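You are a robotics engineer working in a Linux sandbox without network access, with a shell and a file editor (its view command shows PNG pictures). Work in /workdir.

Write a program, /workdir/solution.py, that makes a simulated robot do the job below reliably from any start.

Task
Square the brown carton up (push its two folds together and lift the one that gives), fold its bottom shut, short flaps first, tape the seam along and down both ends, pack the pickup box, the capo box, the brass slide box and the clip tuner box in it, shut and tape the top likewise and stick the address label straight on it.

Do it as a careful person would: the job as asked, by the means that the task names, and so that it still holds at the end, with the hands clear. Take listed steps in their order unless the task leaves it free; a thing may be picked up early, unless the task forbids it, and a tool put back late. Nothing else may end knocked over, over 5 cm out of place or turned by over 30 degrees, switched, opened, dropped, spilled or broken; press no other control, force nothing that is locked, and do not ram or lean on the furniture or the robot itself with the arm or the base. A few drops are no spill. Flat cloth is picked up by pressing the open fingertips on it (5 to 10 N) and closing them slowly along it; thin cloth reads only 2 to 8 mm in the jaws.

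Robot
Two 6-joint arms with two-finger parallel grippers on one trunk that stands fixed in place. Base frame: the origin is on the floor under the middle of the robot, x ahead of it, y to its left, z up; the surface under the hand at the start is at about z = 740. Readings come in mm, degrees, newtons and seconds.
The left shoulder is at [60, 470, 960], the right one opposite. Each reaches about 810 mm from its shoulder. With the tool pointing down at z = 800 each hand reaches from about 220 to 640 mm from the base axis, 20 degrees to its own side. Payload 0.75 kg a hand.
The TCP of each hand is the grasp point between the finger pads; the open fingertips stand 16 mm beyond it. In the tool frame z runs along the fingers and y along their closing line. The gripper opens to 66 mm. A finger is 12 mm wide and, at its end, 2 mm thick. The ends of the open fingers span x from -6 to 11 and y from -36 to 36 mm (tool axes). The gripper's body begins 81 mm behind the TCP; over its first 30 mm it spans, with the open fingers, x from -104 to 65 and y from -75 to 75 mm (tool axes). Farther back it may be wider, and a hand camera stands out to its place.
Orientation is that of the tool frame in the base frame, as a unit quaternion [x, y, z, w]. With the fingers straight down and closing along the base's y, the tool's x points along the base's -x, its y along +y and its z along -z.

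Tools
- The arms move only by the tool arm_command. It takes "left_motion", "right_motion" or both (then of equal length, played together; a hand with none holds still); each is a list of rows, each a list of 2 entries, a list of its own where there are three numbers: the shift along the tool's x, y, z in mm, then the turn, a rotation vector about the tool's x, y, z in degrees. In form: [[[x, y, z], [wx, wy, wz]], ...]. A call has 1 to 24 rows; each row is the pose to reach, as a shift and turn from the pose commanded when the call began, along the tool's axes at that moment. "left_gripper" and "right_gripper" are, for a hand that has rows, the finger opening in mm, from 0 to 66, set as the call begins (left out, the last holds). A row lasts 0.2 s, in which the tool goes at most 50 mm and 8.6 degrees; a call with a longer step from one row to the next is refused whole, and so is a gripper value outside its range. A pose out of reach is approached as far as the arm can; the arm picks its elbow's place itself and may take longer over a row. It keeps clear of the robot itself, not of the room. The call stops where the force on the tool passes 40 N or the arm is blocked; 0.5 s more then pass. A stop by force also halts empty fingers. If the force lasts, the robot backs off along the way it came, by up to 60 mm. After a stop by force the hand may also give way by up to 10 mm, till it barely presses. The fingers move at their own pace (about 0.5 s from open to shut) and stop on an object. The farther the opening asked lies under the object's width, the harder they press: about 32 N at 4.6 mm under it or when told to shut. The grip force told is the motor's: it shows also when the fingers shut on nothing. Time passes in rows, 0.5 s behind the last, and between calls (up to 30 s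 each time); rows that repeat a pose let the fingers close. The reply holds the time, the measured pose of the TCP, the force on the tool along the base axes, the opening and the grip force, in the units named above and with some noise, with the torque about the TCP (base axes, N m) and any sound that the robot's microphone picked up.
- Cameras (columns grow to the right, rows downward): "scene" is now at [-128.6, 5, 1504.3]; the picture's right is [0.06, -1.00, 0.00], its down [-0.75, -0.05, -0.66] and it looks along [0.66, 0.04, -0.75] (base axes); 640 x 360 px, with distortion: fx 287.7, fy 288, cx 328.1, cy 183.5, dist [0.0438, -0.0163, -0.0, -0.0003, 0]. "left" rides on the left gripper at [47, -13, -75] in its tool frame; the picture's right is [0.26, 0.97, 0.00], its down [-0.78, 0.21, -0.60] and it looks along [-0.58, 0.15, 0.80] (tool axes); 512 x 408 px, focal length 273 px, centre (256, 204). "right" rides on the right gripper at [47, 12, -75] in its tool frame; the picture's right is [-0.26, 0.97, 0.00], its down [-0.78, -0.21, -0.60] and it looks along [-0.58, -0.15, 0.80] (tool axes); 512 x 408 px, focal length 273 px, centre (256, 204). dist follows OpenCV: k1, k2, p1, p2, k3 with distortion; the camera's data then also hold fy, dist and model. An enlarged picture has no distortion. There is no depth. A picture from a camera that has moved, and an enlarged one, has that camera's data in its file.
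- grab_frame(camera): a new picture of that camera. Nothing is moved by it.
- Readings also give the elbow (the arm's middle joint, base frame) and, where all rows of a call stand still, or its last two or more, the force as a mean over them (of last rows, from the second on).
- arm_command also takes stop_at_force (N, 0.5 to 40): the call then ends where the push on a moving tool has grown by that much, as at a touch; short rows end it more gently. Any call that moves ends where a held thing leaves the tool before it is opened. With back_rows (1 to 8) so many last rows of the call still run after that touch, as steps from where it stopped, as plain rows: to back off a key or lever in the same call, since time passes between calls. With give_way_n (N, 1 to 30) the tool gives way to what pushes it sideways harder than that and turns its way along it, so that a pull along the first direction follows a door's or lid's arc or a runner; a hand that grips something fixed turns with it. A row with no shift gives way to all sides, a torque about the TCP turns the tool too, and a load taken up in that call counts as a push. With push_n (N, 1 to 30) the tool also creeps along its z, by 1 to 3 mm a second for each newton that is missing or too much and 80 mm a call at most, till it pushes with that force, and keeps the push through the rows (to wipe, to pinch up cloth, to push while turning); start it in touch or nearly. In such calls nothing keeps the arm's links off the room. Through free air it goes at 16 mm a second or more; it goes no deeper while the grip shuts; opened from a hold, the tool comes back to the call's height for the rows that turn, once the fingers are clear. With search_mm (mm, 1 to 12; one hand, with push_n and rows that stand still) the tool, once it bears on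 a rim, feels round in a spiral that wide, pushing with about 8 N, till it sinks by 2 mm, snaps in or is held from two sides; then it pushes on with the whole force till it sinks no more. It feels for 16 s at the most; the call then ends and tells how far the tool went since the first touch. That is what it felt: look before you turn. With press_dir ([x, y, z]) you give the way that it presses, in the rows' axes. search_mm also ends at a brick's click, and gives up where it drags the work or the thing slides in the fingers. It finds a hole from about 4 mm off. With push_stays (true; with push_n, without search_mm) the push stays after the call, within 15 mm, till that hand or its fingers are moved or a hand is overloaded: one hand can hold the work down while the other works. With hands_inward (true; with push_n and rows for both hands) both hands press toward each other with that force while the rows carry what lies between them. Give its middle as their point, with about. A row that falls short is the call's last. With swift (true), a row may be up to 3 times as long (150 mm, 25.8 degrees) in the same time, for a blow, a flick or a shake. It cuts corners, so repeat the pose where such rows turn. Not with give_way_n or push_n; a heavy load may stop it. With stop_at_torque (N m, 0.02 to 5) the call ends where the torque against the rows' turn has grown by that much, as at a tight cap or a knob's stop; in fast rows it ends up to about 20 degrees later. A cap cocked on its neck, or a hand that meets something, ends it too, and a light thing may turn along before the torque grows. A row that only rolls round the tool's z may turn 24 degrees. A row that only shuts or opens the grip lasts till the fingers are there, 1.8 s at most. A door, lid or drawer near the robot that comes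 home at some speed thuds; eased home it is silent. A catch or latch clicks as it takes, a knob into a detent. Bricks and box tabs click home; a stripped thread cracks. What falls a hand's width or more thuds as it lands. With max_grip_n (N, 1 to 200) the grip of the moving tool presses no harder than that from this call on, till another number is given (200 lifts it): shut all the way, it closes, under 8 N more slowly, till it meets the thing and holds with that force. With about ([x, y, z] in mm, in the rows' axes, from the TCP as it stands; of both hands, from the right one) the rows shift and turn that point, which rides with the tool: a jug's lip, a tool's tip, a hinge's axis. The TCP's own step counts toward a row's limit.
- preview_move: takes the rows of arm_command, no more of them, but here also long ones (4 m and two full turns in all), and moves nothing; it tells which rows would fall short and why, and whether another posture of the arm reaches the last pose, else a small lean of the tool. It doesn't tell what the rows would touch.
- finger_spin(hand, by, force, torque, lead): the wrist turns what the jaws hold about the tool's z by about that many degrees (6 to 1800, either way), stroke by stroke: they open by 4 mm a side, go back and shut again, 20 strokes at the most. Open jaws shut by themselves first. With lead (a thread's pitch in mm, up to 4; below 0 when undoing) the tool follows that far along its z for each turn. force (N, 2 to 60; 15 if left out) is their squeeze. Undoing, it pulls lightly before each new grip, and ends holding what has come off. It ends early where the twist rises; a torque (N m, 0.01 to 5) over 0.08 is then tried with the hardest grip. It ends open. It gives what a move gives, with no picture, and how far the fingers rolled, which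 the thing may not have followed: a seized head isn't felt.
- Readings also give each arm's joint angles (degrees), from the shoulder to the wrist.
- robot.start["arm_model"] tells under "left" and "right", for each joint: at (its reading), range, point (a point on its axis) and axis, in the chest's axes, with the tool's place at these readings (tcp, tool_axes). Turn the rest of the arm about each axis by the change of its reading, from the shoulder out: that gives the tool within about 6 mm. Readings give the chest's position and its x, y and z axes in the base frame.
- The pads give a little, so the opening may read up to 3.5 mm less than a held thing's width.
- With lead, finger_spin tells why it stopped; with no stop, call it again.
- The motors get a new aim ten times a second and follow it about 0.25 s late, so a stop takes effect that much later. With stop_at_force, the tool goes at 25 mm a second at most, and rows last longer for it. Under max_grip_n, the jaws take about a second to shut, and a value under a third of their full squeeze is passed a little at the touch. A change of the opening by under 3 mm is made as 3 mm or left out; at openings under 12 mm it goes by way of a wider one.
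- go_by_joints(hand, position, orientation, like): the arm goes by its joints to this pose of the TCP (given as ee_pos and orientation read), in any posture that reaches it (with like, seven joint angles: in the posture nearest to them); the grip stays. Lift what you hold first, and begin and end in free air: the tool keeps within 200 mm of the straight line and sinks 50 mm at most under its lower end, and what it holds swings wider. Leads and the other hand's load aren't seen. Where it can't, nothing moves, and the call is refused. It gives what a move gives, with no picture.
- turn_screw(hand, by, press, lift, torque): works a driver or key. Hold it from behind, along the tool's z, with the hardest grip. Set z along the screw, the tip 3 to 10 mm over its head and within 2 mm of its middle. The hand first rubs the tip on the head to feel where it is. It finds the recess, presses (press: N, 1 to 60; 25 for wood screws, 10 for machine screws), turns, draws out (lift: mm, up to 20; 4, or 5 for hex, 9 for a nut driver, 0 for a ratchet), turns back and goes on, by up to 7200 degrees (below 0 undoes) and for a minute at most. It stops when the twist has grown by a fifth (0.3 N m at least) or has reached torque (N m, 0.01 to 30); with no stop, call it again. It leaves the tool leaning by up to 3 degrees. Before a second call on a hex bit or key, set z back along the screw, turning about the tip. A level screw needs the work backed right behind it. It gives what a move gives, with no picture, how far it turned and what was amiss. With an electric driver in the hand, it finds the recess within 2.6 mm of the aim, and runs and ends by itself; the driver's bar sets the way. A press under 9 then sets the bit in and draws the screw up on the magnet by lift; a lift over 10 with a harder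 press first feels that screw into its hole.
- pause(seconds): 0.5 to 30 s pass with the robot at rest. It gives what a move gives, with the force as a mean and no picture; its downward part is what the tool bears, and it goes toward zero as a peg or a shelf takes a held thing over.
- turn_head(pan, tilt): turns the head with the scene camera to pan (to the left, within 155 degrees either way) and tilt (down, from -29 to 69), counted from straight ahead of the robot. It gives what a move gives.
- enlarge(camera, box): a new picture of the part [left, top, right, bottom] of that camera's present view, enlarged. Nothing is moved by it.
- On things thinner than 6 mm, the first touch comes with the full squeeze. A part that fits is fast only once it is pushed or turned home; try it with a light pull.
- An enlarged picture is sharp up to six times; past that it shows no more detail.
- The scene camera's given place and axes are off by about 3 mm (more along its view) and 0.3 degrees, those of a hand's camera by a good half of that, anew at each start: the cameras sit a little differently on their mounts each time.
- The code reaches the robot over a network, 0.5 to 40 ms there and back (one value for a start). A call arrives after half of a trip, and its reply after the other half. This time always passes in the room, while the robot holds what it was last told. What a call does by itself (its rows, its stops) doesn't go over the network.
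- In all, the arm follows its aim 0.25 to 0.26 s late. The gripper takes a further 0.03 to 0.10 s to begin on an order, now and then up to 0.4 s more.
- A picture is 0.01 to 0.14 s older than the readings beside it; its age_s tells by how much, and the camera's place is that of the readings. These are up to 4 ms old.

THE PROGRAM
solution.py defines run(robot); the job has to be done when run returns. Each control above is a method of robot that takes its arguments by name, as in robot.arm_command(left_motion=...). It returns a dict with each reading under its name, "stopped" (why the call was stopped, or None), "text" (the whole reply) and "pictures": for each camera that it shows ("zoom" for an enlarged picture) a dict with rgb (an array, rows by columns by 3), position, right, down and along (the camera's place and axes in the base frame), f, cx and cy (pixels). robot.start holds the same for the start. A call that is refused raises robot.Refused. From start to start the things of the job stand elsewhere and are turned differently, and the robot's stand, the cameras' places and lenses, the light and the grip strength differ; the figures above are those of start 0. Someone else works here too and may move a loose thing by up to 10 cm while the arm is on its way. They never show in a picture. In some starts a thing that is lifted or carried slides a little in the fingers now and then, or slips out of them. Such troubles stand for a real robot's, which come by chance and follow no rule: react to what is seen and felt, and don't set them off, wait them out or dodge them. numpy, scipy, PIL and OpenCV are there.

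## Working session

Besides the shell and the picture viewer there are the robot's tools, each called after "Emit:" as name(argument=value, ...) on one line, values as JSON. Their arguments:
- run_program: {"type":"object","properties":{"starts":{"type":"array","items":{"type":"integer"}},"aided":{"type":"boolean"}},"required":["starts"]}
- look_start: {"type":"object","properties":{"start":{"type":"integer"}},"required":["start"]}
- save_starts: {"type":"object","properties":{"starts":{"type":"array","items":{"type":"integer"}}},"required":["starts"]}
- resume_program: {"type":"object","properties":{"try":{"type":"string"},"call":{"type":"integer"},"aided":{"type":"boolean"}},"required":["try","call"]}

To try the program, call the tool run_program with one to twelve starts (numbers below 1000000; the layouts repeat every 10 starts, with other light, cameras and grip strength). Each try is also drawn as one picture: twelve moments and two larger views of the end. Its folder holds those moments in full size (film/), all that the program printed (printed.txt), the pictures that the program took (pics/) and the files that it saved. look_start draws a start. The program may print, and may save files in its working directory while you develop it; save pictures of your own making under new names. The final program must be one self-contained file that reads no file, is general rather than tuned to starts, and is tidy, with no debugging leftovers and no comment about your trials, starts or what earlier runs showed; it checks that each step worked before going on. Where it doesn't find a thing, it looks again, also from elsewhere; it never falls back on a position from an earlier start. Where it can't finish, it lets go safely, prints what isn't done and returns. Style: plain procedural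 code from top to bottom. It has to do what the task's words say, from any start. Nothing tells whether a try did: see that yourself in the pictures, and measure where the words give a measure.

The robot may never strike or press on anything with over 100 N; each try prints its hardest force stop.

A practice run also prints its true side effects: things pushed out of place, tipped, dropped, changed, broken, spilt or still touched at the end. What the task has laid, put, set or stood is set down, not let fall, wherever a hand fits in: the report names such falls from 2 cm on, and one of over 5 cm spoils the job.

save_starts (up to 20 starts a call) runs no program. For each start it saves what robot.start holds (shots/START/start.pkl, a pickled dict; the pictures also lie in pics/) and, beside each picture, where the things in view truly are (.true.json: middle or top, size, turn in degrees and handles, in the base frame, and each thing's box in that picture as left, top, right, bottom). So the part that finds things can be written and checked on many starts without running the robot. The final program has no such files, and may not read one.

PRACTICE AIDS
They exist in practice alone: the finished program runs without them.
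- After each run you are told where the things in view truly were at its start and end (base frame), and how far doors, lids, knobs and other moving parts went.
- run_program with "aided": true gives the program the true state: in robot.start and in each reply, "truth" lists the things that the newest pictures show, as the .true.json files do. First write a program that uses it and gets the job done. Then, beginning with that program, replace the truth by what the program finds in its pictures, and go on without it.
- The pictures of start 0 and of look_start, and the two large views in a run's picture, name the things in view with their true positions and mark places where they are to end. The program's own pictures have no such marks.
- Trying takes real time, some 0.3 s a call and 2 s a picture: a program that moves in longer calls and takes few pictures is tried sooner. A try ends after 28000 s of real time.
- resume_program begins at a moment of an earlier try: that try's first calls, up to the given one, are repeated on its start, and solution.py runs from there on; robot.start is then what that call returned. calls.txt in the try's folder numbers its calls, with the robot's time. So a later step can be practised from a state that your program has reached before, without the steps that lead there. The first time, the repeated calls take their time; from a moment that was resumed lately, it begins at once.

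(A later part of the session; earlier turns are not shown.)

```bash
cd /workdir; ls; wc -l src/*.py; cat dev/harness.py; cat solution.py
```

```text
dev
out.txt
pics
runs
shots
solution.py
src
start0
tmp
  434 src/10_base.py
  182 src/20_cam.py
   88 src/30_see.py
  139 src/40_find.py
  146 src/45_carton.py
  138 src/50_boxes.py
  179 src/60_square.py
  137 src/65_flaps.py
  185 src/70_tape.py
  126 src/75_flip.py
  105 src/80_label.py
   72 src/90_run.py
 1931 total
"""dev harness: loads src/*.py as one module P, wraps the robot, checkpoints"""
import sys,os,glob,pickle,types,builtins,traceback,time
import numpy as np, cv2
np.set_printoptions(precision=1,suppress=True,linewidth=170)
def source(): return ''.join(open(f).read() for f in sorted(glob.glob('/workdir/src/*.py')))
def load():
    m=types.ModuleType('prog'); sys.modules['prog']=m; src=source(); fn=f'/tmp/prog_{os.getpid()}.py'; open(fn,'w').write(src)
    exec(compile(src,fn,'exec'),m.__dict__); return m
P=load(); S=P.S
def out(*a):
    with open('out.txt','a') as f: builtins.print(*a,file=f)
P.print=out
class D: n=0; truth={}; last={}; pics=[]; tag=''
class Proxy:
    def __init__(s,r): s._r=r; s.start=r.start; s.Refused=r.Refused
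    def __getattr__(s,name):
        def f(**k):
            D.n+=1
            r=getattr(s._r,name)(**k)
            if r.get('stopped'): out(f'  [{D.n}] STOP',r['stopped'])
            for key in r:
                if 'out of reach' in key or key=='heard': out(f'  [{D.n}]',key,':',r[key])
            if 'truth' in r and r['pictures']:
                D.last={t['name'].replace('brown carton ',''):t for t in r['truth']}; D.truth.update(D.last)
            if r['pictures']:
                with open('views.pkl','ab') as fh: pickle.dump(dict(n=D.n,tag=D.tag,png={k:cv2.imencode('.png',np.asarray(v['rgb']))[1] for k,v in r['pictures'].items()},truth=D.last if 'truth' in r else None,pic={k:{a:b for a,b in v.items() if a!='rgb'} for k,v in r['pictures'].items()},head_error=getattr(S,'head_error',None),joints=dict(getattr(S,'joints',{})),cam_error=P.camera_error(k['camera'],P.read_joints(k['camera'])) if k.get('camera') in getattr(S,'mount_error',{}) else np.eye(4)),fh)
            return r
        return f
def ckpt(name,quiet=False):
    d={k:v for k,v in vars(S).items() if k!='robot'}; d['reading']={k:v for k,v in d['reading'].items() if k!='pictures'}
    pickle.dump(dict(S=d,n=D.n,truth=D.truth),open(f'ck_{name}.pkl','wb')); quiet or out(f'CKPT {name} {D.n} t={S.reading["time_s"]}')
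def restore(path,robot=None):
    d=pickle.load(open('/workdir/runs/'+path,'rb')); vars(S).update(d['S']); D.n=d['n']; D.truth=d['truth']; S.robot=robot
    if hasattr(S,'white') and not isinstance(S.white,dict):
        n=int(path.split('/')[0].split('start')[1]); st=pickle.load(open(f'/workdir/shots/{n}/start.pkl','rb')) if os.path.exists(f'/workdir/shots/{n}') else None
        S.white={'scene':S.white,**{h:P.white_point(P.as_view(st['pictures'][h])) if st else S.white for h in P.HANDS}}
        for v in (S.head,getattr(S,'backdrop',S.head)): v.camera='scene'
def main(robot,body,ck=None):
    robot=Proxy(robot)
    try:
        if ck: restore(ck,robot)
        else: P.begin(robot)
        body()
    except Exception as e: out(repr(e),[f'{f.name}:{f.line[:60]}' for f in traceback.extract_tb(e.__traceback__) if 'harness' not in f.filename][-4:])
def flaps():
    t=D.last; c=t.get('brown carton',{})
    out('   T',' '.join(f"{''.join(w[0] for w in k.split())}={v['now']:.0f}" for k,v in t.items() if 'now' in v and abs(v['now'])>1.5 and k not in('back wall',)),'|',c.get('centre'),c.get('yaw'),c.get('tilt'),*[v for k,v in t.items() if 'tape' in k and 'gun' not in k])
def rep(tag='',hs=('left','right')):
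    s=f'[{D.n}] {tag}'
    for h in hs:
        a,b=P.actual(h),P.aim(h); s+=f" | {h[0]} {a[:3,3]} e{a[:3,3]-b[:3,3]} r{P.turn_vector(a[:3,:3]@b[:3,:3].T)} gap{P.gap_of(h)}"
    out(s)
def views(run):
    """all pictures of a run as corrected views with truth"""
    from PIL import Image
    res=[]; files=sorted(glob.glob(f'/workdir/runs/{run}/pics/*.png'),key=lambda f:int(os.path.basename(f).split('_')[0])); files=[f for f in files if not os.path.basename(f).startswith('000')]
    with open(f'/workdir/runs/{run}/views.pkl','rb') as f:
        while 1:
            try: d=pickle.load(f)
            except EOFError: return res
            for k,p in d['pic'].items():
                rgb=cv2.imdecode(d['png'][k],1) if 'png' in d else np.array(Image.open(files.pop(0)).convert('RGB'))
                v=P.corrected(P.as_view(dict(p,rgb=rgb),'scene' if k=='zoom' else k),d['head_error'] if k in('zoom','scene') else d.get('cam_error',np.eye(4)))
                v.n,v.tag,v.truth,v.kind,v.joints=d['n'],d['tag'],d['truth'],k,d['joints']; res.append(v)
class Fake:
    """ideal robot for dry runs of motions"""
    class Refused(Exception): pass
    def __init__(s,start): s.start=start; s.r={k:v for k,v in start.items() if k!='truth'}; s.r['pictures']={}; s.rows=0
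    def put(s,h,T):
        q0=np.array(s.r[h+'_joint angles'])[P.READ_JOINTS]; q=P.joints_for(h,S.base[h]@T,q0)
        assert q is not None,'fake: out of reach'
        if abs(q-q0).max()>30: builtins.print('!! jump',h,q0,q,D.n)
        if ((q<P.LIMITS[0]+.2)|(q>P.LIMITS[1]-.2)).any(): builtins.print('!! limit',h,q,D.n)
        s.r[h+'_joint angles']=np.insert(q,2,0).tolist(); s.r[h+'_ee_pos']=T[:3,3].tolist(); s.r[h+'_orientation']=P.Rotation.from_matrix(T[:3,:3]).as_quat().tolist()
    def arm_command(s,**k):
        for h in P.HANDS:
            last=S.sent[h]
            if h+'_gripper' in k: s.r[h+'_finger_gap']=k[h+'_gripper']
            for d,w in k.get(h+'_motion',[]):
                T=S.sent[h]@P.pose(d,P.turn(np.array(w))); c=P.inverse(last)@T; last=T; s.rows+=1
                if np.linalg.norm(c[:3,3])>50 or np.linalg.norm(P.turn_vector(c[:3,:3]))>8.6: builtins.print('!! row too long',h,D.n)
                s.put(h,T)
        return dict(s.r)
    def go_by_joints(s,hand,position,orientation,like): s.put(hand,P.pose(position,P.Rotation.from_quat(orientation).as_matrix())); return dict(s.r)
    def turn_head(s,**k): return dict(s.r)
    def pause(s,**k): return dict(s.r)
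    def grab_frame(s,camera): return dict(s.r,pictures={camera:pickle.load(open('/workdir/shots/0/start.pkl','rb'))['pictures'][camera]})
    def enlarge(s,**k): return dict(s.r,pictures={'zoom':s.grab_frame('scene')['pictures']['scene']})

PAL=dict(table=(40,80,50),green=(0,255,0),blue=(0,80,255),red=(255,0,0),brown=(200,160,110),orange=(255,120,0),yellow=(255,255,0),white=(255,255,255),dark=(70,70,70))
def seg(v):
    im=np.zeros_like(v.rgb); im[:]=(120,0,120)
    for k,m in P.colours(v).items(): im[m]=PAL[k]
    return im
def draw(v,faces,col=(0,255,255),im=None,k=1):
    if im is None: im=cv2.resize(v.rgb,None,fx=k,fy=k,interpolation=cv2.INTER_CUBIC)
    cv2.polylines(im,list(np.round(((P.project(v,faces)+.5)*k-.5)*16).astype(np.int32)),True,col,1,cv2.LINE_AA,4); return im
def sheet(ims,cols,sc=1,fn='/workdir/tmp/a.png'):
    h=max(i.shape[0] for i in ims); w=max(i.shape[1] for i in ims); M=np.zeros((-(-len(ims)//cols)*h,cols*w,3),np.uint8)
    for k,i in enumerate(ims): M[k//cols*h:k//cols*h+i.shape[0],k%cols*w:k%cols*w+i.shape[1]]=i
    cv2.imwrite(fn,cv2.resize(M,None,fx=sc,fy=sc,interpolation=cv2.INTER_AREA)[...,::-1])
def away(): S.robot.turn_head(pan=150,tilt=-25)
def replay(V):
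    """make look() return the saved view whose centre is nearest to the point"""
    def look(p,h):
        return min(V,key=lambda v:np.linalg.norm(P.project(v,p)-(320,179))+300*abs(np.log(358*P.place(P.inverse(v.frame),p)[2]/v.f/h)))
    P.look=look
def brief(x):
    if isinstance(x,np.ndarray) and x.shape==(4,4): return f'({x[0,3]:.0f},{x[1,3]:.0f},{x[2,3]:.0f}|{P.bearing(x[:,0]):.1f})'
    if isinstance(x,(tuple,list)) and len(x) and any(x[-1] is y for y in P.STAGES): return '..'
    if isinstance(x,list) and len(x) and isinstance(x[0],tuple): return f'<{len(x)}>'
    if isinstance(x,(tuple,list)): return '['+' '.join(map(brief,x[:6]))+']'
    if isinstance(x,np.ndarray): return str(x) if x.size<7 else '..'
    if isinstance(x,float): return f'{x:.2f}'
    return '..' if isinstance(x,types.SimpleNamespace) or callable(x) or isinstance(x,types.GeneratorType) else str(x)
def spy(*names,after=None,pic=None):
    for name in names:
        def w(*a,_f=getattr(P,name),_n=name,**k):
            ckpt(f'{D.n}_{_n}',True)
            r=_f(*a,**k); out(f'[{D.n}] {_n}',*map(brief,a),'->',brief(r))
            if after: after()
            return r
        setattr(P,name,w)
def peek(p=None,h=420):
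    D.tag='peek'; P.look(P.vec(S.work[0,3],-40,860) if p is None else P.vec(*p),h); D.tag=''; flaps()
def steps(*names):
    for n in names:
        f,*a=n if isinstance(n,tuple) else (n,)
        getattr(P,f)(*a); ckpt(f+''.join(str(int(x)) for x in a))
pr=builtins.print
def trace(p=None,h=420,names=('move',),hands=True):
    """picture + truth after every move"""
    for name in names:
        def w(*a,_f=getattr(P,name),**k):
            r=_f(*a,**k); hs=[x for x in P.HANDS if k.get(x) is not None]
            fr=[f for f in traceback.extract_stack() if 'prog_' in f.filename or 'solution' in f.filename]
            if hs: out(f'[{D.n}] {fr[-1].name}',*[f'{x[0]}{P.actual(x)[:3,3]} lag{P.lag(x)} r{P.turn_vector(P.actual(x)[:3,:3]@P.aim(x)[:3,:3].T).round()}' for x in hs]); peek(p,h)
            return r
        setattr(P,name,w)
def fest(h):
    """force that the tool exerts, from the joints' lag"""
    q=P.read_joints(h)+S.offset[h]; qs=P.joints_for(h,S.base[h]@S.sent[h],P.read_joints(h))-P.read_joints(h)
    l0=P.spring_lead(h,q,np.zeros(3))[0]; A=np.column_stack([P.spring_lead(h,q,e)[0]-l0 for e in np.eye(3)])
    return np.linalg.lstsq(A,qs-l0,rcond=None)[0]

def gunlog(top):
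    G=P.inverse(top)@P.gun_pose(); out('      roller',G[:3,3],'lean',round(np.degrees(np.arctan2(G[0,0],-G[2,0]))),'gap',P.gap_of('right'),'F',fest('right')@top[:3,:3],'L',P.place(P.inverse(top),P.fingertips('left')),fest('left')@top[:3,:3],D.last.get('brown carton',{}).get('centre'))
def farlook(rim):
    top=P.see_carton(rim,[P.SHUT])[0]; eye=P.place(top,(P.END+110,-150,40)); cam=P.pose(eye,P.axes(P.place(top,(P.END,0,-35))-eye,-P.UP))
    q=max((P.joints_for('right',cam@P.pose(0,P.turn(P.UP,r))@P.inverse(S.mount['right'])) for r in (0,90,-90,180)),key=lambda q:min(P.joint_margin('right',q),10)+(q is not None and min(P.room_for('right',[q]),30)))
    P.travel('right',q,66); D.tag='peek'; P.hand_look('right'); D.tag=''
import sys; sys.path.insert(0,'/workdir/dev')
from harness import *
from prog import *
def body():
    S.blocks={k:v for k,v in S.blocks.items() if k not in BOXES}
    mv=P.move; top=see_carton(103,[SHUT])[0]@LABEL_ON_TOP
    def m(*a,**k):
        r=mv(*a,**k); h='left' if fingertips('right')[1]<-300 else 'right'
        if h=='right' and k.get('grips'): return r
        D.tag='peek'; look(fingertips(h)-UP*20,200); D.tag=''; t=D.last.get('address label')
        out(D.n,h[0],lag(h),t and (place(inverse(top),t['centre']),t['yaw']+90,t['tilt']),D.last.get('brown carton',{}).get('centre'))
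        return r
    spy('take_label')
    try: P.move=m; steps('stick_label'); peek(h=260); out(D.last['address label'])
    finally: pass
def run(robot): main(robot,body,'098_start100/ck_tape_seam1037.pkl')
```

```bash
cd /workdir; cat src/10_base.py src/20_cam.py
```

```text
"""Set up the flat carton, pack the four boxes in it, tape it shut and label it.

Lengths are in mm, angles in degrees, forces in N. Poses are 4 x 4 matrices in the base frame.
"""
from itertools import product
from types import SimpleNamespace

import cv2
import numpy as np
from scipy.optimize import least_squares, minimize
from scipy.spatial.transform import Rotation

HANDS = ("left", "right")
SIDE = {"left": 1, "right": -1}
TABLE = 740.0
X, Y, UP = np.eye(3)
TIP = np.array([0.0, 0.0, 16.0])

# What the program knows about the robot and the room; filled in by run().
S = SimpleNamespace()


class Failed(Exception):
    """A step could not be done."""


def need(condition, what):
    if not condition:
        raise Failed(what)


# ---------------------------------------------------------------- geometry

def vec(*values):
    return np.array(values, float)


def unit(v):
    return v / np.linalg.norm(v)


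def sin(angle):
    return np.sin(np.radians(angle))


def cos(angle):
    return np.cos(np.radians(angle))


def wrap(angle, period=360):
    return (angle + period / 2) % period - period / 2


def heading(angle):
    return vec(cos(angle), sin(angle), 0)


def bearing(v):
    return np.degrees(np.arctan2(v[1], v[0]))


def turn(axis, angle=1.0):
    """Rotation about a unit axis by an angle, or by a rotation vector alone."""
    return cv2.Rodrigues(np.radians(axis * angle))[0]


def turn_vector(rotation):
    return Rotation.from_matrix(rotation).as_rotvec(degrees=True)


def pose(position, rotation=np.eye(3)):
    result = np.eye(4)
    result[:3, :3], result[:3, 3] = rotation, position
    return result


def place(frame, points):
    return np.asarray(points, float) @ frame[:3, :3].T + frame[:3, 3]


def inverse(frame):
    return pose(-frame[:3, 3] @ frame[:3, :3], frame[:3, :3].T)


def shifted(frame, shift):
    return pose(frame[:3, 3] + shift, frame[:3, :3])


def apart(first, last):
    return np.linalg.norm(first[:3, 3] - last[:3, 3])


def turned(first, last):
    return np.linalg.norm(turn_vector(last[:3, :3] @ first[:3, :3].T))


def between(first, last, share):
    """The pose that is that share of the straight way from one to another."""
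    spin = turn_vector(last[:3, :3] @ first[:3, :3].T)
    return pose(first[:3, 3] * (1 - share) + last[:3, 3] * share, turn(spin, share) @ first[:3, :3])


def flat_pose(x, y, yaw, z=TABLE):
    return pose((x, y, z), turn(UP, yaw))


def axes(along, closing):
    """Tool axes from the direction of the fingers and, roughly, their closing line."""
    z = unit(along)
    y = unit(closing - z * (closing @ z))
    return np.column_stack([np.cross(y, z), y, z])


def pointing(yaw, pitch=0.0):
    """Tool axes with the fingers swung up from straight down toward the bearing yaw."""
    return axes(heading(yaw) * sin(pitch) - UP * cos(pitch), heading(yaw + 90))


def tip_at(point, rotation):
    return pose(point - rotation @ TIP, rotation)


# ---------------------------------------------------------------- model of the arms

UPPER_ARM, FOREARM, WRIST, CRANK = 305.9, 300.0, 199.7, 11.22
LIMITS = vec([-175, -104, 2, -175, -105, -175], [175, 70, 178, 175, 126, 175])
STIFFNESS = vec(80, 250, 250, 60, 100, 20)          # N m per radian
FRICTION = vec(0.28, 0.1, 0.21, 0.09, 0.1, 0.36)    # degrees of lag without load
READ_JOINTS = [0, 1, 3, 4, 5, 6]


def shoulder(hand):
    return vec(60, 470 * SIDE[hand], 960)


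def chain(hand, joints):
    """The tool's pose, and each joint's axis and a point on it."""
    s = -SIDE[hand]
    waist = turn(UP, s * joints[0])
    forearm = waist @ turn(Y, joints[1] + joints[2])
    rolled = forearm @ turn(UP, s * joints[3])
    tool = rolled @ turn(Y, joints[4]) @ turn(UP, s * joints[5])
    root = shoulder(hand)
    elbow = root + waist @ turn(Y, joints[1] + CRANK)[:, 2] * UPPER_ARM
    wrist = elbow + forearm[:, 2] * FOREARM
    lines = np.array([s * UP, waist[:, 1], waist[:, 1], s * forearm[:, 2], rolled[:, 1], s * tool[:, 2]])
    return pose(wrist + tool[:, 2] * WRIST, tool), lines, np.array([root, root, elbow, wrist, wrist, wrist])


def read_pose(hand, joints):
    """The tool's pose as the robot reckons it."""
    return chain(hand, joints)[0]


def tool_pose(hand, joints):
    """The tool's true pose at these true joint angles."""
    return S.base[hand] @ read_pose(hand, joints)


def joints_for(hand, goal, near=None):
    """Joint angles for a pose: those nearest to near, else with the wrist bent down. None if too far."""
    s, goal = -SIDE[hand], inverse(S.base[hand]) @ goal
    wrist = place(goal, -WRIST * UP) - shoulder(hand)
    reach = np.linalg.norm(wrist)
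    if not 60 < reach < UPPER_ARM + FOREARM - 3:
        return None
    waist, drop = bearing(wrist), np.degrees(np.arccos(wrist[2] / reach))
    a, b = (np.degrees(np.arccos((m * m + reach * reach - n * n) / (2 * m * reach)))
            for m, n in ((UPPER_ARM, FOREARM), (FOREARM, UPPER_ARM)))
    rest = (turn(UP, waist) @ turn(Y, drop + b)).T @ goal[:3, :3]
    down = vec(s * waist, drop - a - CRANK, a + b + CRANK, s * bearing(rest[:, 2]),
               np.degrees(np.arccos(np.clip(rest[2, 2], -1, 1))), s * bearing((-rest[2, 0], rest[2, 1])))
    if near is None:
        return down
    options = [near + wrap(q - near) for q in (down, down * vec(1, 1, 1, 1, -1, 1) + vec(0, 0, 0, 180, 0, 180))]
    return min(options, key=lambda q: np.abs(q - near).sum())


def joint_margin(hand, joints):
    """How many degrees a posture is from the joint limits and from a straight wrist or elbow."""
    if joints is None:
        return -99.0
    read = joints - S.offset[hand]
    return min((read - LIMITS[0]).min(), (LIMITS[1] - read).min(), abs(read[4]) - 5, read[2] - 20)


def path_joints(hand, poses):
    """The first posture for a sequence of poses, and the smallest joint margin along it."""
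    first = joints = joints_for(hand, poses[0])
    margin = joint_margin(hand, joints)
    for goal in poses[1:]:
        if joints is not None:
            joints = joints_for(hand, goal, joints)
            margin = min(margin, joint_margin(hand, joints))
    return first, margin


def spring_lead(hand, joints, force):
    """How far each joint has to be led to bear its load and the force, and its friction lag."""
    tool, lines, points = chain(hand, joints)

    def torque(point, pull):
        return (lines * np.cross(point - points, pull)).sum(1) / 1000

    own = (torque(points[2], 3.65 * UP) * vec(1, 1, 0, 0, 0, 0) + torque(points[3], 3.74 * UP)
           + torque(place(tool, (-10, 0, 100 - WRIST)), 4.86 * UP))
    weight, middle = S.load[hand]
    extra = torque(place(tool, middle), weight * UP) + torque(place(tool, S.contact[hand]), force)
    return np.degrees((own + extra) / STIFFNESS), FRICTION + 0.275 * np.degrees(np.abs(2 * own + extra) / STIFFNESS)


# ---------------------------------------------------------------- keeping clear

def hand_points(gap):
    """Points on the outline of the fingers and the gripper's body, in the tool frame."""
    points = [(x, s * (gap / 2 + 2 + 0.4 * back), 16 - back) for s in (1, -1) for back in (0, 12, 25, 45, 66)
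              for x in (-2 - 0.38 * back, 9 + 0.3 * back)]
    points += [(x, y, z) for y in (-76, -38, 0, 38, 76) for x, z in ((-20, -74), (20, -74), (-36, -100), (30, -100))]
    points += [(x, y, z) for x, z in ((58, -72), (66, -84), (-62, -113), (-102, -94), (-116, -120), (-75, -140),
                                      (30, -200), (-35, -200)) for y in (-25, 0, 25)]
    return np.array(points, float)


def block(frame, size):
    """An obstacle: a box of that size standing on the frame's origin."""
    return frame, np.asarray(size, float)


def clearance(points, blocks):
    """The smallest distance of the points from the blocks, below zero inside one."""
    least = 999.0
    for frame, size in blocks:
        out = np.abs(place(inverse(frame), points) - UP * size / 2) - size / 2
        least = min(least, (np.linalg.norm(np.maximum(out, 0), axis=1) + np.minimum(out.max(1), 0)).min())
    return least


def arm_points(hand, joints):
    tool, _, points = chain(hand, joints)
    forearm = np.linspace(points[2], points[3], 7) - 35 * UP
    return place(S.base[hand], np.vstack([place(tool, hand_points(S.gap[hand])), place(tool, S.held[hand]), forearm]))


def other(hand):
    return HANDS[hand == "left"]


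def room_for(hand, postures):
    """The smallest clearance of the arm in these postures from the room and from the other arm."""
    points = np.vstack([arm_points(hand, joints) for joints in postures])
    partner = arm_points(other(hand), S.joints[other(hand)])
    return min(clearance(points, S.blocks.values()), np.linalg.norm(points[:, None] - partner, axis=2).min() - 35)


# ---------------------------------------------------------------- moving

def read_joints(hand):
    return np.array(S.reading[hand + "_joint angles"])[READ_JOINTS]


def actual(hand):
    """Where the tool truly is."""
    joints = read_joints(hand)
    read = pose(S.reading[hand + "_ee_pos"], Rotation.from_quat(S.reading[hand + "_orientation"]).as_matrix())
    return tool_pose(hand, joints + S.offset[hand]) @ inverse(read_pose(hand, joints)) @ read


def aim(hand):
    """Where the tool is meant to be."""
    return tool_pose(hand, S.joints[hand])


def lag(hand):
    """How far the tool is from where it is meant to be."""
    return actual(hand)[:3, 3] - aim(hand)[:3, 3]


def gap_of(hand):
    return S.reading[hand + "_finger_gap"]


def adopt_reading(hand):
    """Carry on from where the arm stands, as the robot does after a stop."""
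    S.joints[hand], S.force[hand], S.way[hand] = read_joints(hand) + S.offset[hand], np.zeros(3), np.zeros(6)
    S.sent[hand] = read_pose(hand, read_joints(hand) + spring_lead(hand, S.joints[hand], np.zeros(3))[0])
    S.adrift.add(hand)


def anchor_command(hand):
    """Give the arm an absolute command where it stands, since rows are only relative to the last one."""
    adopt_reading(hand)
    S.reading = S.robot.go_by_joints(hand=hand, position=S.sent[hand][:3, 3].tolist(),
                                     orientation=Rotation.from_matrix(S.sent[hand][:3, :3]).as_quat().tolist(),
                                     like=np.insert(read_joints(hand), 2, 0).tolist())
    S.adrift.discard(hand)


def commands_for(hand, steps):
    """The poses to command so that the soft arm truly follows these (joints, force) steps, and its joints' ways."""
    last, way = S.joints[hand] + spring_lead(hand, S.joints[hand], S.force[hand])[0], S.way[hand]
    commands = []
    for joints, force in steps:
        lead, friction = spring_lead(hand, joints, force)
        way, last = np.clip(way + (joints + lead - last) / 0.15, -1, 1), joints + lead
        commands.append((read_pose(hand, np.clip(last - S.offset[hand] + way * friction, *LIMITS)), way))
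    return commands


def rows_fit(hand, commands):
    poses = [S.sent[hand]] + [command for command, _ in commands]
    return all(apart(a, b) < 49 and turned(a, b) < 8.4 for a, b in zip(poses, poses[1:]))


def halved(hand, steps):
    pairs = zip([(S.joints[hand], S.force[hand])] + steps, steps)
    return [step for a, b in pairs for step in (((a[0] + b[0]) / 2, (a[1] + b[1]) / 2), b)]


def play(steps, grips, options):
    """Send equally long lists of (joints, force) steps. Returns why they were stopped, or None."""
    for _ in range(3):
        commands = {hand: commands_for(hand, steps[hand]) for hand in steps}
        if all(rows_fit(hand, commands[hand]) for hand in steps):
            break
        steps = {hand: halved(hand, steps[hand]) for hand in steps}
    else:
        raise Failed("a move was too abrupt for the arm")
    for start in range(0, len(next(iter(steps.values()))), 24):
        request = dict(options)
        for hand in steps:
            rows = [inverse(S.sent[hand]) @ command for command, _ in commands[hand][start:start + 24]]
            request[hand + "_motion"] = [[row[:3, 3].tolist(), turn_vector(row[:3, :3]).tolist()] for row in rows]
            if hand in grips:
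                request[hand + "_gripper"] = S.gap[hand] = float(grips[hand])
        S.reading = S.robot.arm_command(**request)
        S.heard += S.reading.get("heard") or ""
        stopped = S.reading["stopped"] or next((key for key in S.reading if "out of reach" in key), None)
        for hand in steps:
            S.joints[hand], S.force[hand] = steps[hand][start:start + 24][-1]
            S.sent[hand], S.way[hand] = commands[hand][start:start + 24][-1]
            if stopped or "push_n" in options:
                adopt_reading(hand)
        if stopped:
            return stopped
    return None


def move(left=None, right=None, step=25.0, swing=6.0, hold=0, grips=None, **options):
    """Move along straight lines through waypoints, each a pose or a pair of pose and force to exert.

    step and swing are the most mm and degrees per row. Returns why the move was stopped, or None.
    """
    grips = grips or {}
    ways = {hand: way for hand, way in zip(HANDS, (left, right)) if way is not None or hand in grips}
    for hand, way in ways.items():
        way = [(aim(hand), S.force[hand])] + ([] if way is None else way if isinstance(way, list) else [way])
        ways[hand] = [point if isinstance(point, tuple) else (point, np.zeros(3)) for point in way]
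    steps = {hand: [] for hand in ways}
    for index in range(max(2, *map(len, ways.values())) - 1):
        legs = {hand: (way[min(index, len(way) - 1)], way[min(index + 1, len(way) - 1)]) for hand, way in ways.items()}
        count = max(max(apart(a[0], b[0]) / step, turned(a[0], b[0]) / swing, np.linalg.norm(b[1] - a[1]) / 3, 1)
                    for a, b in legs.values())
        for hand, (a, b) in legs.items():
            for t in np.linspace(0, 1, int(np.ceil(count)) + 1)[1:]:
                joints = joints_for(hand, between(a[0], b[0], t), steps[hand][-1][0] if steps[hand] else S.joints[hand])
                need(joints is not None, f"the {hand} hand cannot reach far enough")
                steps[hand].append((joints, a[1] * (1 - t) + b[1] * t))
    return play({hand: rows + rows[-1:] * hold for hand, rows in steps.items()}, grips, options)


def grip(hand, gap, **options):
    move(grips={hand: gap}, hold=3, **options)


def nudge(hand, *shifts, **options):
    """Shift the tool, without force, through these offsets from where it is meant to be."""
    return move(**{hand: [shifted(aim(hand), shift) for shift in shifts]}, **options)


def push(hand, direction, force, goal=None, **options):
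    """Let the tool feel its way in a direction till it pushes with that force, and keep it up on the way to goal."""
    return move(**{hand: goal or aim(hand)}, push_n=force, press_dir=(direction @ S.sent[hand][:3, :3]).tolist(),
                **options)


def sweep(hand, start, end, pace):
    """Postures on the straight line in joint space, close enough together to be rows."""
    coarse = [tool_pose(hand, joints) for joints in np.linspace(start, end, 9)]
    count = 8 * max(max(apart(a, b) / 36, turned(a, b) / 6.2) for a, b in zip(coarse, coarse[1:]))
    count = int(np.ceil(max(count, np.abs(end - start).max() / 9, 1e-3) / pace))
    return list(np.linspace(start, end, count + 1)[1:])


def raised(hand, joints, height):
    """The posture with the tool that much higher, drawn in toward the shoulder as far as need be."""
    tool = tool_pose(hand, joints)
    inward = unit((shoulder(hand) - place(tool, -WRIST * UP)) * vec(1, 1, 0))
    for pull in range(0, height + 1, 20):
        higher = joints_for(hand, shifted(tool, UP * height + inward * pull), joints)
        if higher is not None and higher[2] > 30:
            return np.r_[higher[:3], higher[3:] if joint_margin(hand, higher) > 2 else joints[3:]]
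    return joints


def travel(hand, goal, gap=None, pace=1.0):
    """Take the arm through free air to a pose or a posture, as high over the things as it has to."""
    end = joints_for(hand, goal) if goal.ndim == 2 else goal
    need(joint_margin(hand, end) > 0, f"the {hand} hand cannot take the pose that it needs")
    if hand in S.adrift:
        anchor_command(hand)
    start = S.joints[hand]
    enough = min(30, room_for(hand, [start]) - 2, room_for(hand, [end]) - 2)
    routes = []
    for first, last in ((0, 0), (0, 70), (70, 0), (70, 70), (0, 180), (180, 0), (70, 180), (180, 70), (180, 180),
                        (300, 300)):
        stops = [start, raised(hand, start, first), raised(hand, end, last), end]
        legs = [sweep(hand, a, b, pace) for a, b in zip(stops, stops[1:])]
        room = room_for(hand, sum(legs, []))
        routes.append((max(enough - room, 0) + max(22 - room_for(hand, legs[1]), 0) / 4, room, sum(legs, [])))
        if routes[-1][0] == 0:
            break
    _, room, route = min(routes, key=lambda entry: entry[0])
    need(room >= min(enough, 5), f"there is no free way for the {hand} hand")
    stopped = play({hand: [(joints, np.zeros(3)) for joints in route]}, {} if gap is None else {hand: gap}, {})
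    if stopped and np.abs(S.joints[hand] - start).max() > 5:
        return travel(hand, end, pace=pace)
    need(not stopped, f"the {hand} arm was stopped on its way: {stopped}")


def park(*hands):
    """Take hands out of the head camera's view of the table."""
    for hand in hands:
        travel(hand, pose((270, 500 * SIDE[hand], 1100), pointing(0)))


# ---------------------------------------------------------------- cameras

def as_view(picture, camera="scene"):
    rotation = Rotation.from_matrix(np.column_stack([picture[k] for k in ("right", "down", "along")])).as_matrix()
    return SimpleNamespace(rgb=np.asarray(picture["rgb"]), frame=pose(picture["position"], rotation),
                           f=picture["f"], centre=vec(picture["cx"], picture["cy"]) - 0.5, camera=camera)


def corrected(view, error):
    return SimpleNamespace(**{**vars(view), "frame": error @ view.frame})


def project(view, points):
    local = place(inverse(view.frame), points)
    return view.centre + view.f * local[..., :2] / np.maximum(local[..., 2:], 1)


def on_plane(view, pixels, point, normal=UP):
    """Where the rays through the pixels meet a plane."""
    flat = (np.asarray(pixels, float) - view.centre) / view.f
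    rays = flat @ view.frame[:3, :2].T + view.frame[:3, 2]
    origin = view.frame[:3, 3]
    return origin + rays * ((point - origin) @ normal / (rays @ normal))[..., None]


def look(point, height):
    """An enlarged picture from the head camera that is so many mm high at a point."""
    size = np.array(S.head.rgb.shape[1::-1])
    half = size * min(height * S.head.f / place(inverse(S.head.frame), point)[2] / size[1], 1) / 2
    middle = np.clip(project(S.head, point), half, size - half)
    reply = S.robot.enlarge(camera="scene", box=[int(v) for v in np.r_[middle - half, middle + half]])
    return corrected(as_view(reply["pictures"]["zoom"]), S.head_error)


def camera_error(hand, joints):
    return tool_pose(hand, joints + S.offset[hand]) @ S.mount_error[hand] @ inverse(read_pose(hand, joints))


def hand_look(hand):
    """A picture from a hand's camera, with the place where that camera truly is."""
    view = as_view(S.robot.grab_frame(camera=hand)["pictures"][hand], hand)
    return corrected(view, camera_error(hand, read_joints(hand)))


def grey(view):
    return cv2.cvtColor(view.rgb, cv2.COLOR_RGB2GRAY)


def local_contrast(image):
    mean = cv2.GaussianBlur(image.astype(np.float32), (0, 0), 8)
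    return np.clip(128 + 200 * (image - mean) / (mean + 10), 0, 255).astype(np.uint8)


# ---------------------------------------------------------------- calibration

LEAFLET_LEAN = 30
# Places and rolls of a hand's camera, on its own side, from which it looks at the leaflet.
STATIONS = (((430, 50, 1000), 135), ((300, 100, 1150), 180), ((300, 100, 1150), 0), ((300, 300, 980), -90),
            ((430, 330, 1100), 180), ((430, 330, 1100), 90), ((300, 300, 980), 90))


def find_leaflet():
    """The middle of the leaflet: the densest patch of print behind the work."""
    view = look(vec(730, 0, 860), 560)
    corners = cv2.goodFeaturesToTrack(local_contrast(grey(view)), 400, 0.05, 3)[:, 0]
    points = on_plane(view, corners, UP * 870)
    near = np.linalg.norm(points[:, None] - points, axis=2) < 220
    return np.median(points[near[near.sum(1).argmax()]], axis=0)


def match_print(reference, view):
    """Pixels of the same flat print in two pictures, or None."""
    first, second = grey(reference), grey(view)
    sift = cv2.SIFT_create(2000, contrastThreshold=0.02)
    (keys_a, marks_a), (keys_b, marks_b) = sift.detectAndCompute(first, None), sift.detectAndCompute(second, None)
    pairs = [m for m, n in cv2.BFMatcher().knnMatch(marks_b, marks_a, k=2) if m.distance < 0.8 * n.distance]
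    here = np.float32([keys_a[m.trainIdx].pt for m in pairs])
    there = np.float32([keys_b[m.queryIdx].pt for m in pairs])
    corners = cv2.goodFeaturesToTrack(first, 400, 0.03, 6)[:, 0]
    for tolerance in (2.0, 0.6, 0.6):
        mapping, fits = cv2.findHomography(here, there, cv2.RANSAC, tolerance) if len(here) >= 15 else (None, None)
        if mapping is None or fits.sum() < 15:
            return None
        result = here[fits[:, 0] > 0], there[fits[:, 0] > 0]
        warped = cv2.warpPerspective(second, mapping, first.shape[::-1], flags=cv2.WARP_INVERSE_MAP | cv2.INTER_CUBIC)
        moved, found, error = cv2.calcOpticalFlowPyrLK(local_contrast(cv2.GaussianBlur(first, (0, 0), 0.9)),
                                                       local_contrast(warped), corners, None, maxLevel=1)
        good = (found[:, 0] > 0) & (error[:, 0] < 15)
        here, there = corners[good], cv2.perspectiveTransform(moved[None], mapping)[0][good]
    return result if len(result[0]) >= 30 else None


def fit_errors(reference, middle, shots, touches):
    """Find the errors of the head camera and of each arm's mount, joints and camera. Returns the misfit in pixels."""
    spread = np.r_[3, 3, 3, 0.3, 0.3, 0.3, 30, 0.1, 100,
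                   [2, 1, 1, 4, 4, 4, 2, 2, 2, 0.2, 0.2, 0.2, 4, 4, 4, 0.5, 0.5, 0.5] * 2]

    def adopt(values):
        x = values * spread
        S.head_error = pose(reference.frame[:3, 3] + x[:3], turn(x[3:6])) @ pose(-reference.frame[:3, 3])
        for hand, y in zip(HANDS, x[9:].reshape(2, 18)):
            S.joints[hand], S.offset[hand] = S.joints[hand] + y[:6] - S.offset[hand], y[:6]
            S.mount_error[hand] = pose(y[6:9], turn(y[9:12]))
            S.base[hand] = pose(shoulder(hand) + y[12:15], turn(y[15:])) @ pose(-shoulder(hand))
        leaning = turn(UP, x[6]) @ turn(Y, LEAFLET_LEAN + x[7])
        return middle + leaning[:, 0] * x[8], leaning

    def printed(pixels, point, leaning):
        return on_plane(corrected(reference, S.head_error), pixels, point, leaning[:, 0])

    def misfit(values):
        plane = adopt(values)
        errors = [(project(corrected(view, camera_error(hand, joints)), printed(here, *plane)) - there).ravel()
                  * 6 / np.sqrt(len(here)) for hand, joints, view, here, there in shots]
        heights = [place(tool_pose(hand, joints + S.offset[hand]), TIP)[2] - TABLE for hand, joints in touches]
        return np.r_[values, heights, np.concatenate(errors)]

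    values = least_squares(misfit, least_squares(misfit, np.zeros(len(spread))).x, loss="soft_l1").x
    point, leaning = adopt(values)
    centre = printed(np.vstack([shot[3] for shot in shots]), point, leaning).mean(0)
    S.leaflet = flat_pose(*(centre - leaning[:, 2] * (centre[2] - TABLE) / leaning[2, 2])[:2], bearing(leaning[:, 0]))
    return np.linalg.norm(misfit(values)[len(values) + len(touches):]) / 6 / np.sqrt(len(shots))


def shoot_leaflet(hand, reference, middle):
    """Pictures of the leaflet from a hand in several postures, matched with the head camera's."""
    shots = []
    for (x, y, z), roll in STATIONS:
        eye = vec(min(x, middle[0] - 290), y * SIDE[hand] + middle[1] / 2, z)
        camera = pose(eye, axes(middle - eye, -UP) @ turn(UP, roll * SIDE[hand]))
        joints = joints_for(hand, camera @ inverse(S.mount[hand]))
        if joint_margin(hand, joints) > 3 and room_for(hand, [joints]) > 20:
            travel(hand, joints, gap=66)
            view = as_view(S.robot.grab_frame(camera=hand)["pictures"][hand], hand)
            matched = match_print(reference, view)
            if matched:
                shots.append((hand, read_joints(hand), view, *matched))
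    park(hand)
    return shots


def feel_table(hand):
    """Joint readings at which the fingertips rest on bare spots of the table."""
    touches = []
    for wish in ((300, 250), (560, 250)):
        view = look(vec(440, 330 * SIDE[hand], TABLE), 520)
        bare = cv2.distanceTransform(colours(view)["table"].astype(np.uint8), cv2.DIST_L2, 3)
        spots = on_plane(view, np.argwhere(bare > 26)[::5, ::-1], UP * TABLE)
        for spot in sorted(spots, key=lambda spot: np.linalg.norm(spot[:2] - vec(1, SIDE[hand]) * wish))[:300]:
            above = tip_at(spot + UP * 110, pointing(0))
            if joint_margin(hand, joints_for(hand, above)) > 3 and room_for(hand, [joints_for(hand, above)]) > 15:
                travel(hand, above, gap=0)
                if not nudge(hand, -UP * 92, step=12):
                    push(hand, -UP, 3, hold=12)
                    touches += [(hand, read_joints(hand))] * bool(abs(place(actual(hand), TIP)[2] - TABLE) < 14)
                move(**{hand: above})
                break
        park(hand)
    return touches


def calibrate():
    """Find how far the arms truly are from their readings, by the leaflet's print and the table's top."""
    S.blocks["things"] = block(flat_pose(600, 0, 0), (900, 1400, 90))
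    park(*HANDS)
    S.robot.turn_head(pan=0, tilt=45)
    S.head = as_view(S.robot.grab_frame(camera="scene")["pictures"]["scene"])
    S.white["scene"] = white_point(look(vec(480, 0, TABLE), 900))
    for _ in range(3):
        S.head_error = np.eye(4)
        middle = find_leaflet()
        S.blocks["leaflet"] = block(flat_pose(middle[0] + 20, middle[1], 0), (260, 480, 270))
        reference = look(middle, 420)
        shots = [shoot_leaflet(hand, reference, middle) for hand in HANDS]
        if min(map(len, shots)) >= 4 and fit_errors(reference, middle, sum(shots, []), []) < 1.5:
            break
    else:
        raise Failed("the arms could not be calibrated on the leaflet")
    S.blocks["leaflet"] = block(S.leaflet @ pose(0, turn(Y, LEAFLET_LEAN)) @ pose(X * 80), (160, 480, 315))
    fit_errors(reference, middle, sum(shots, []), feel_table("left") + feel_table("right"))
    del S.blocks["things"]
```

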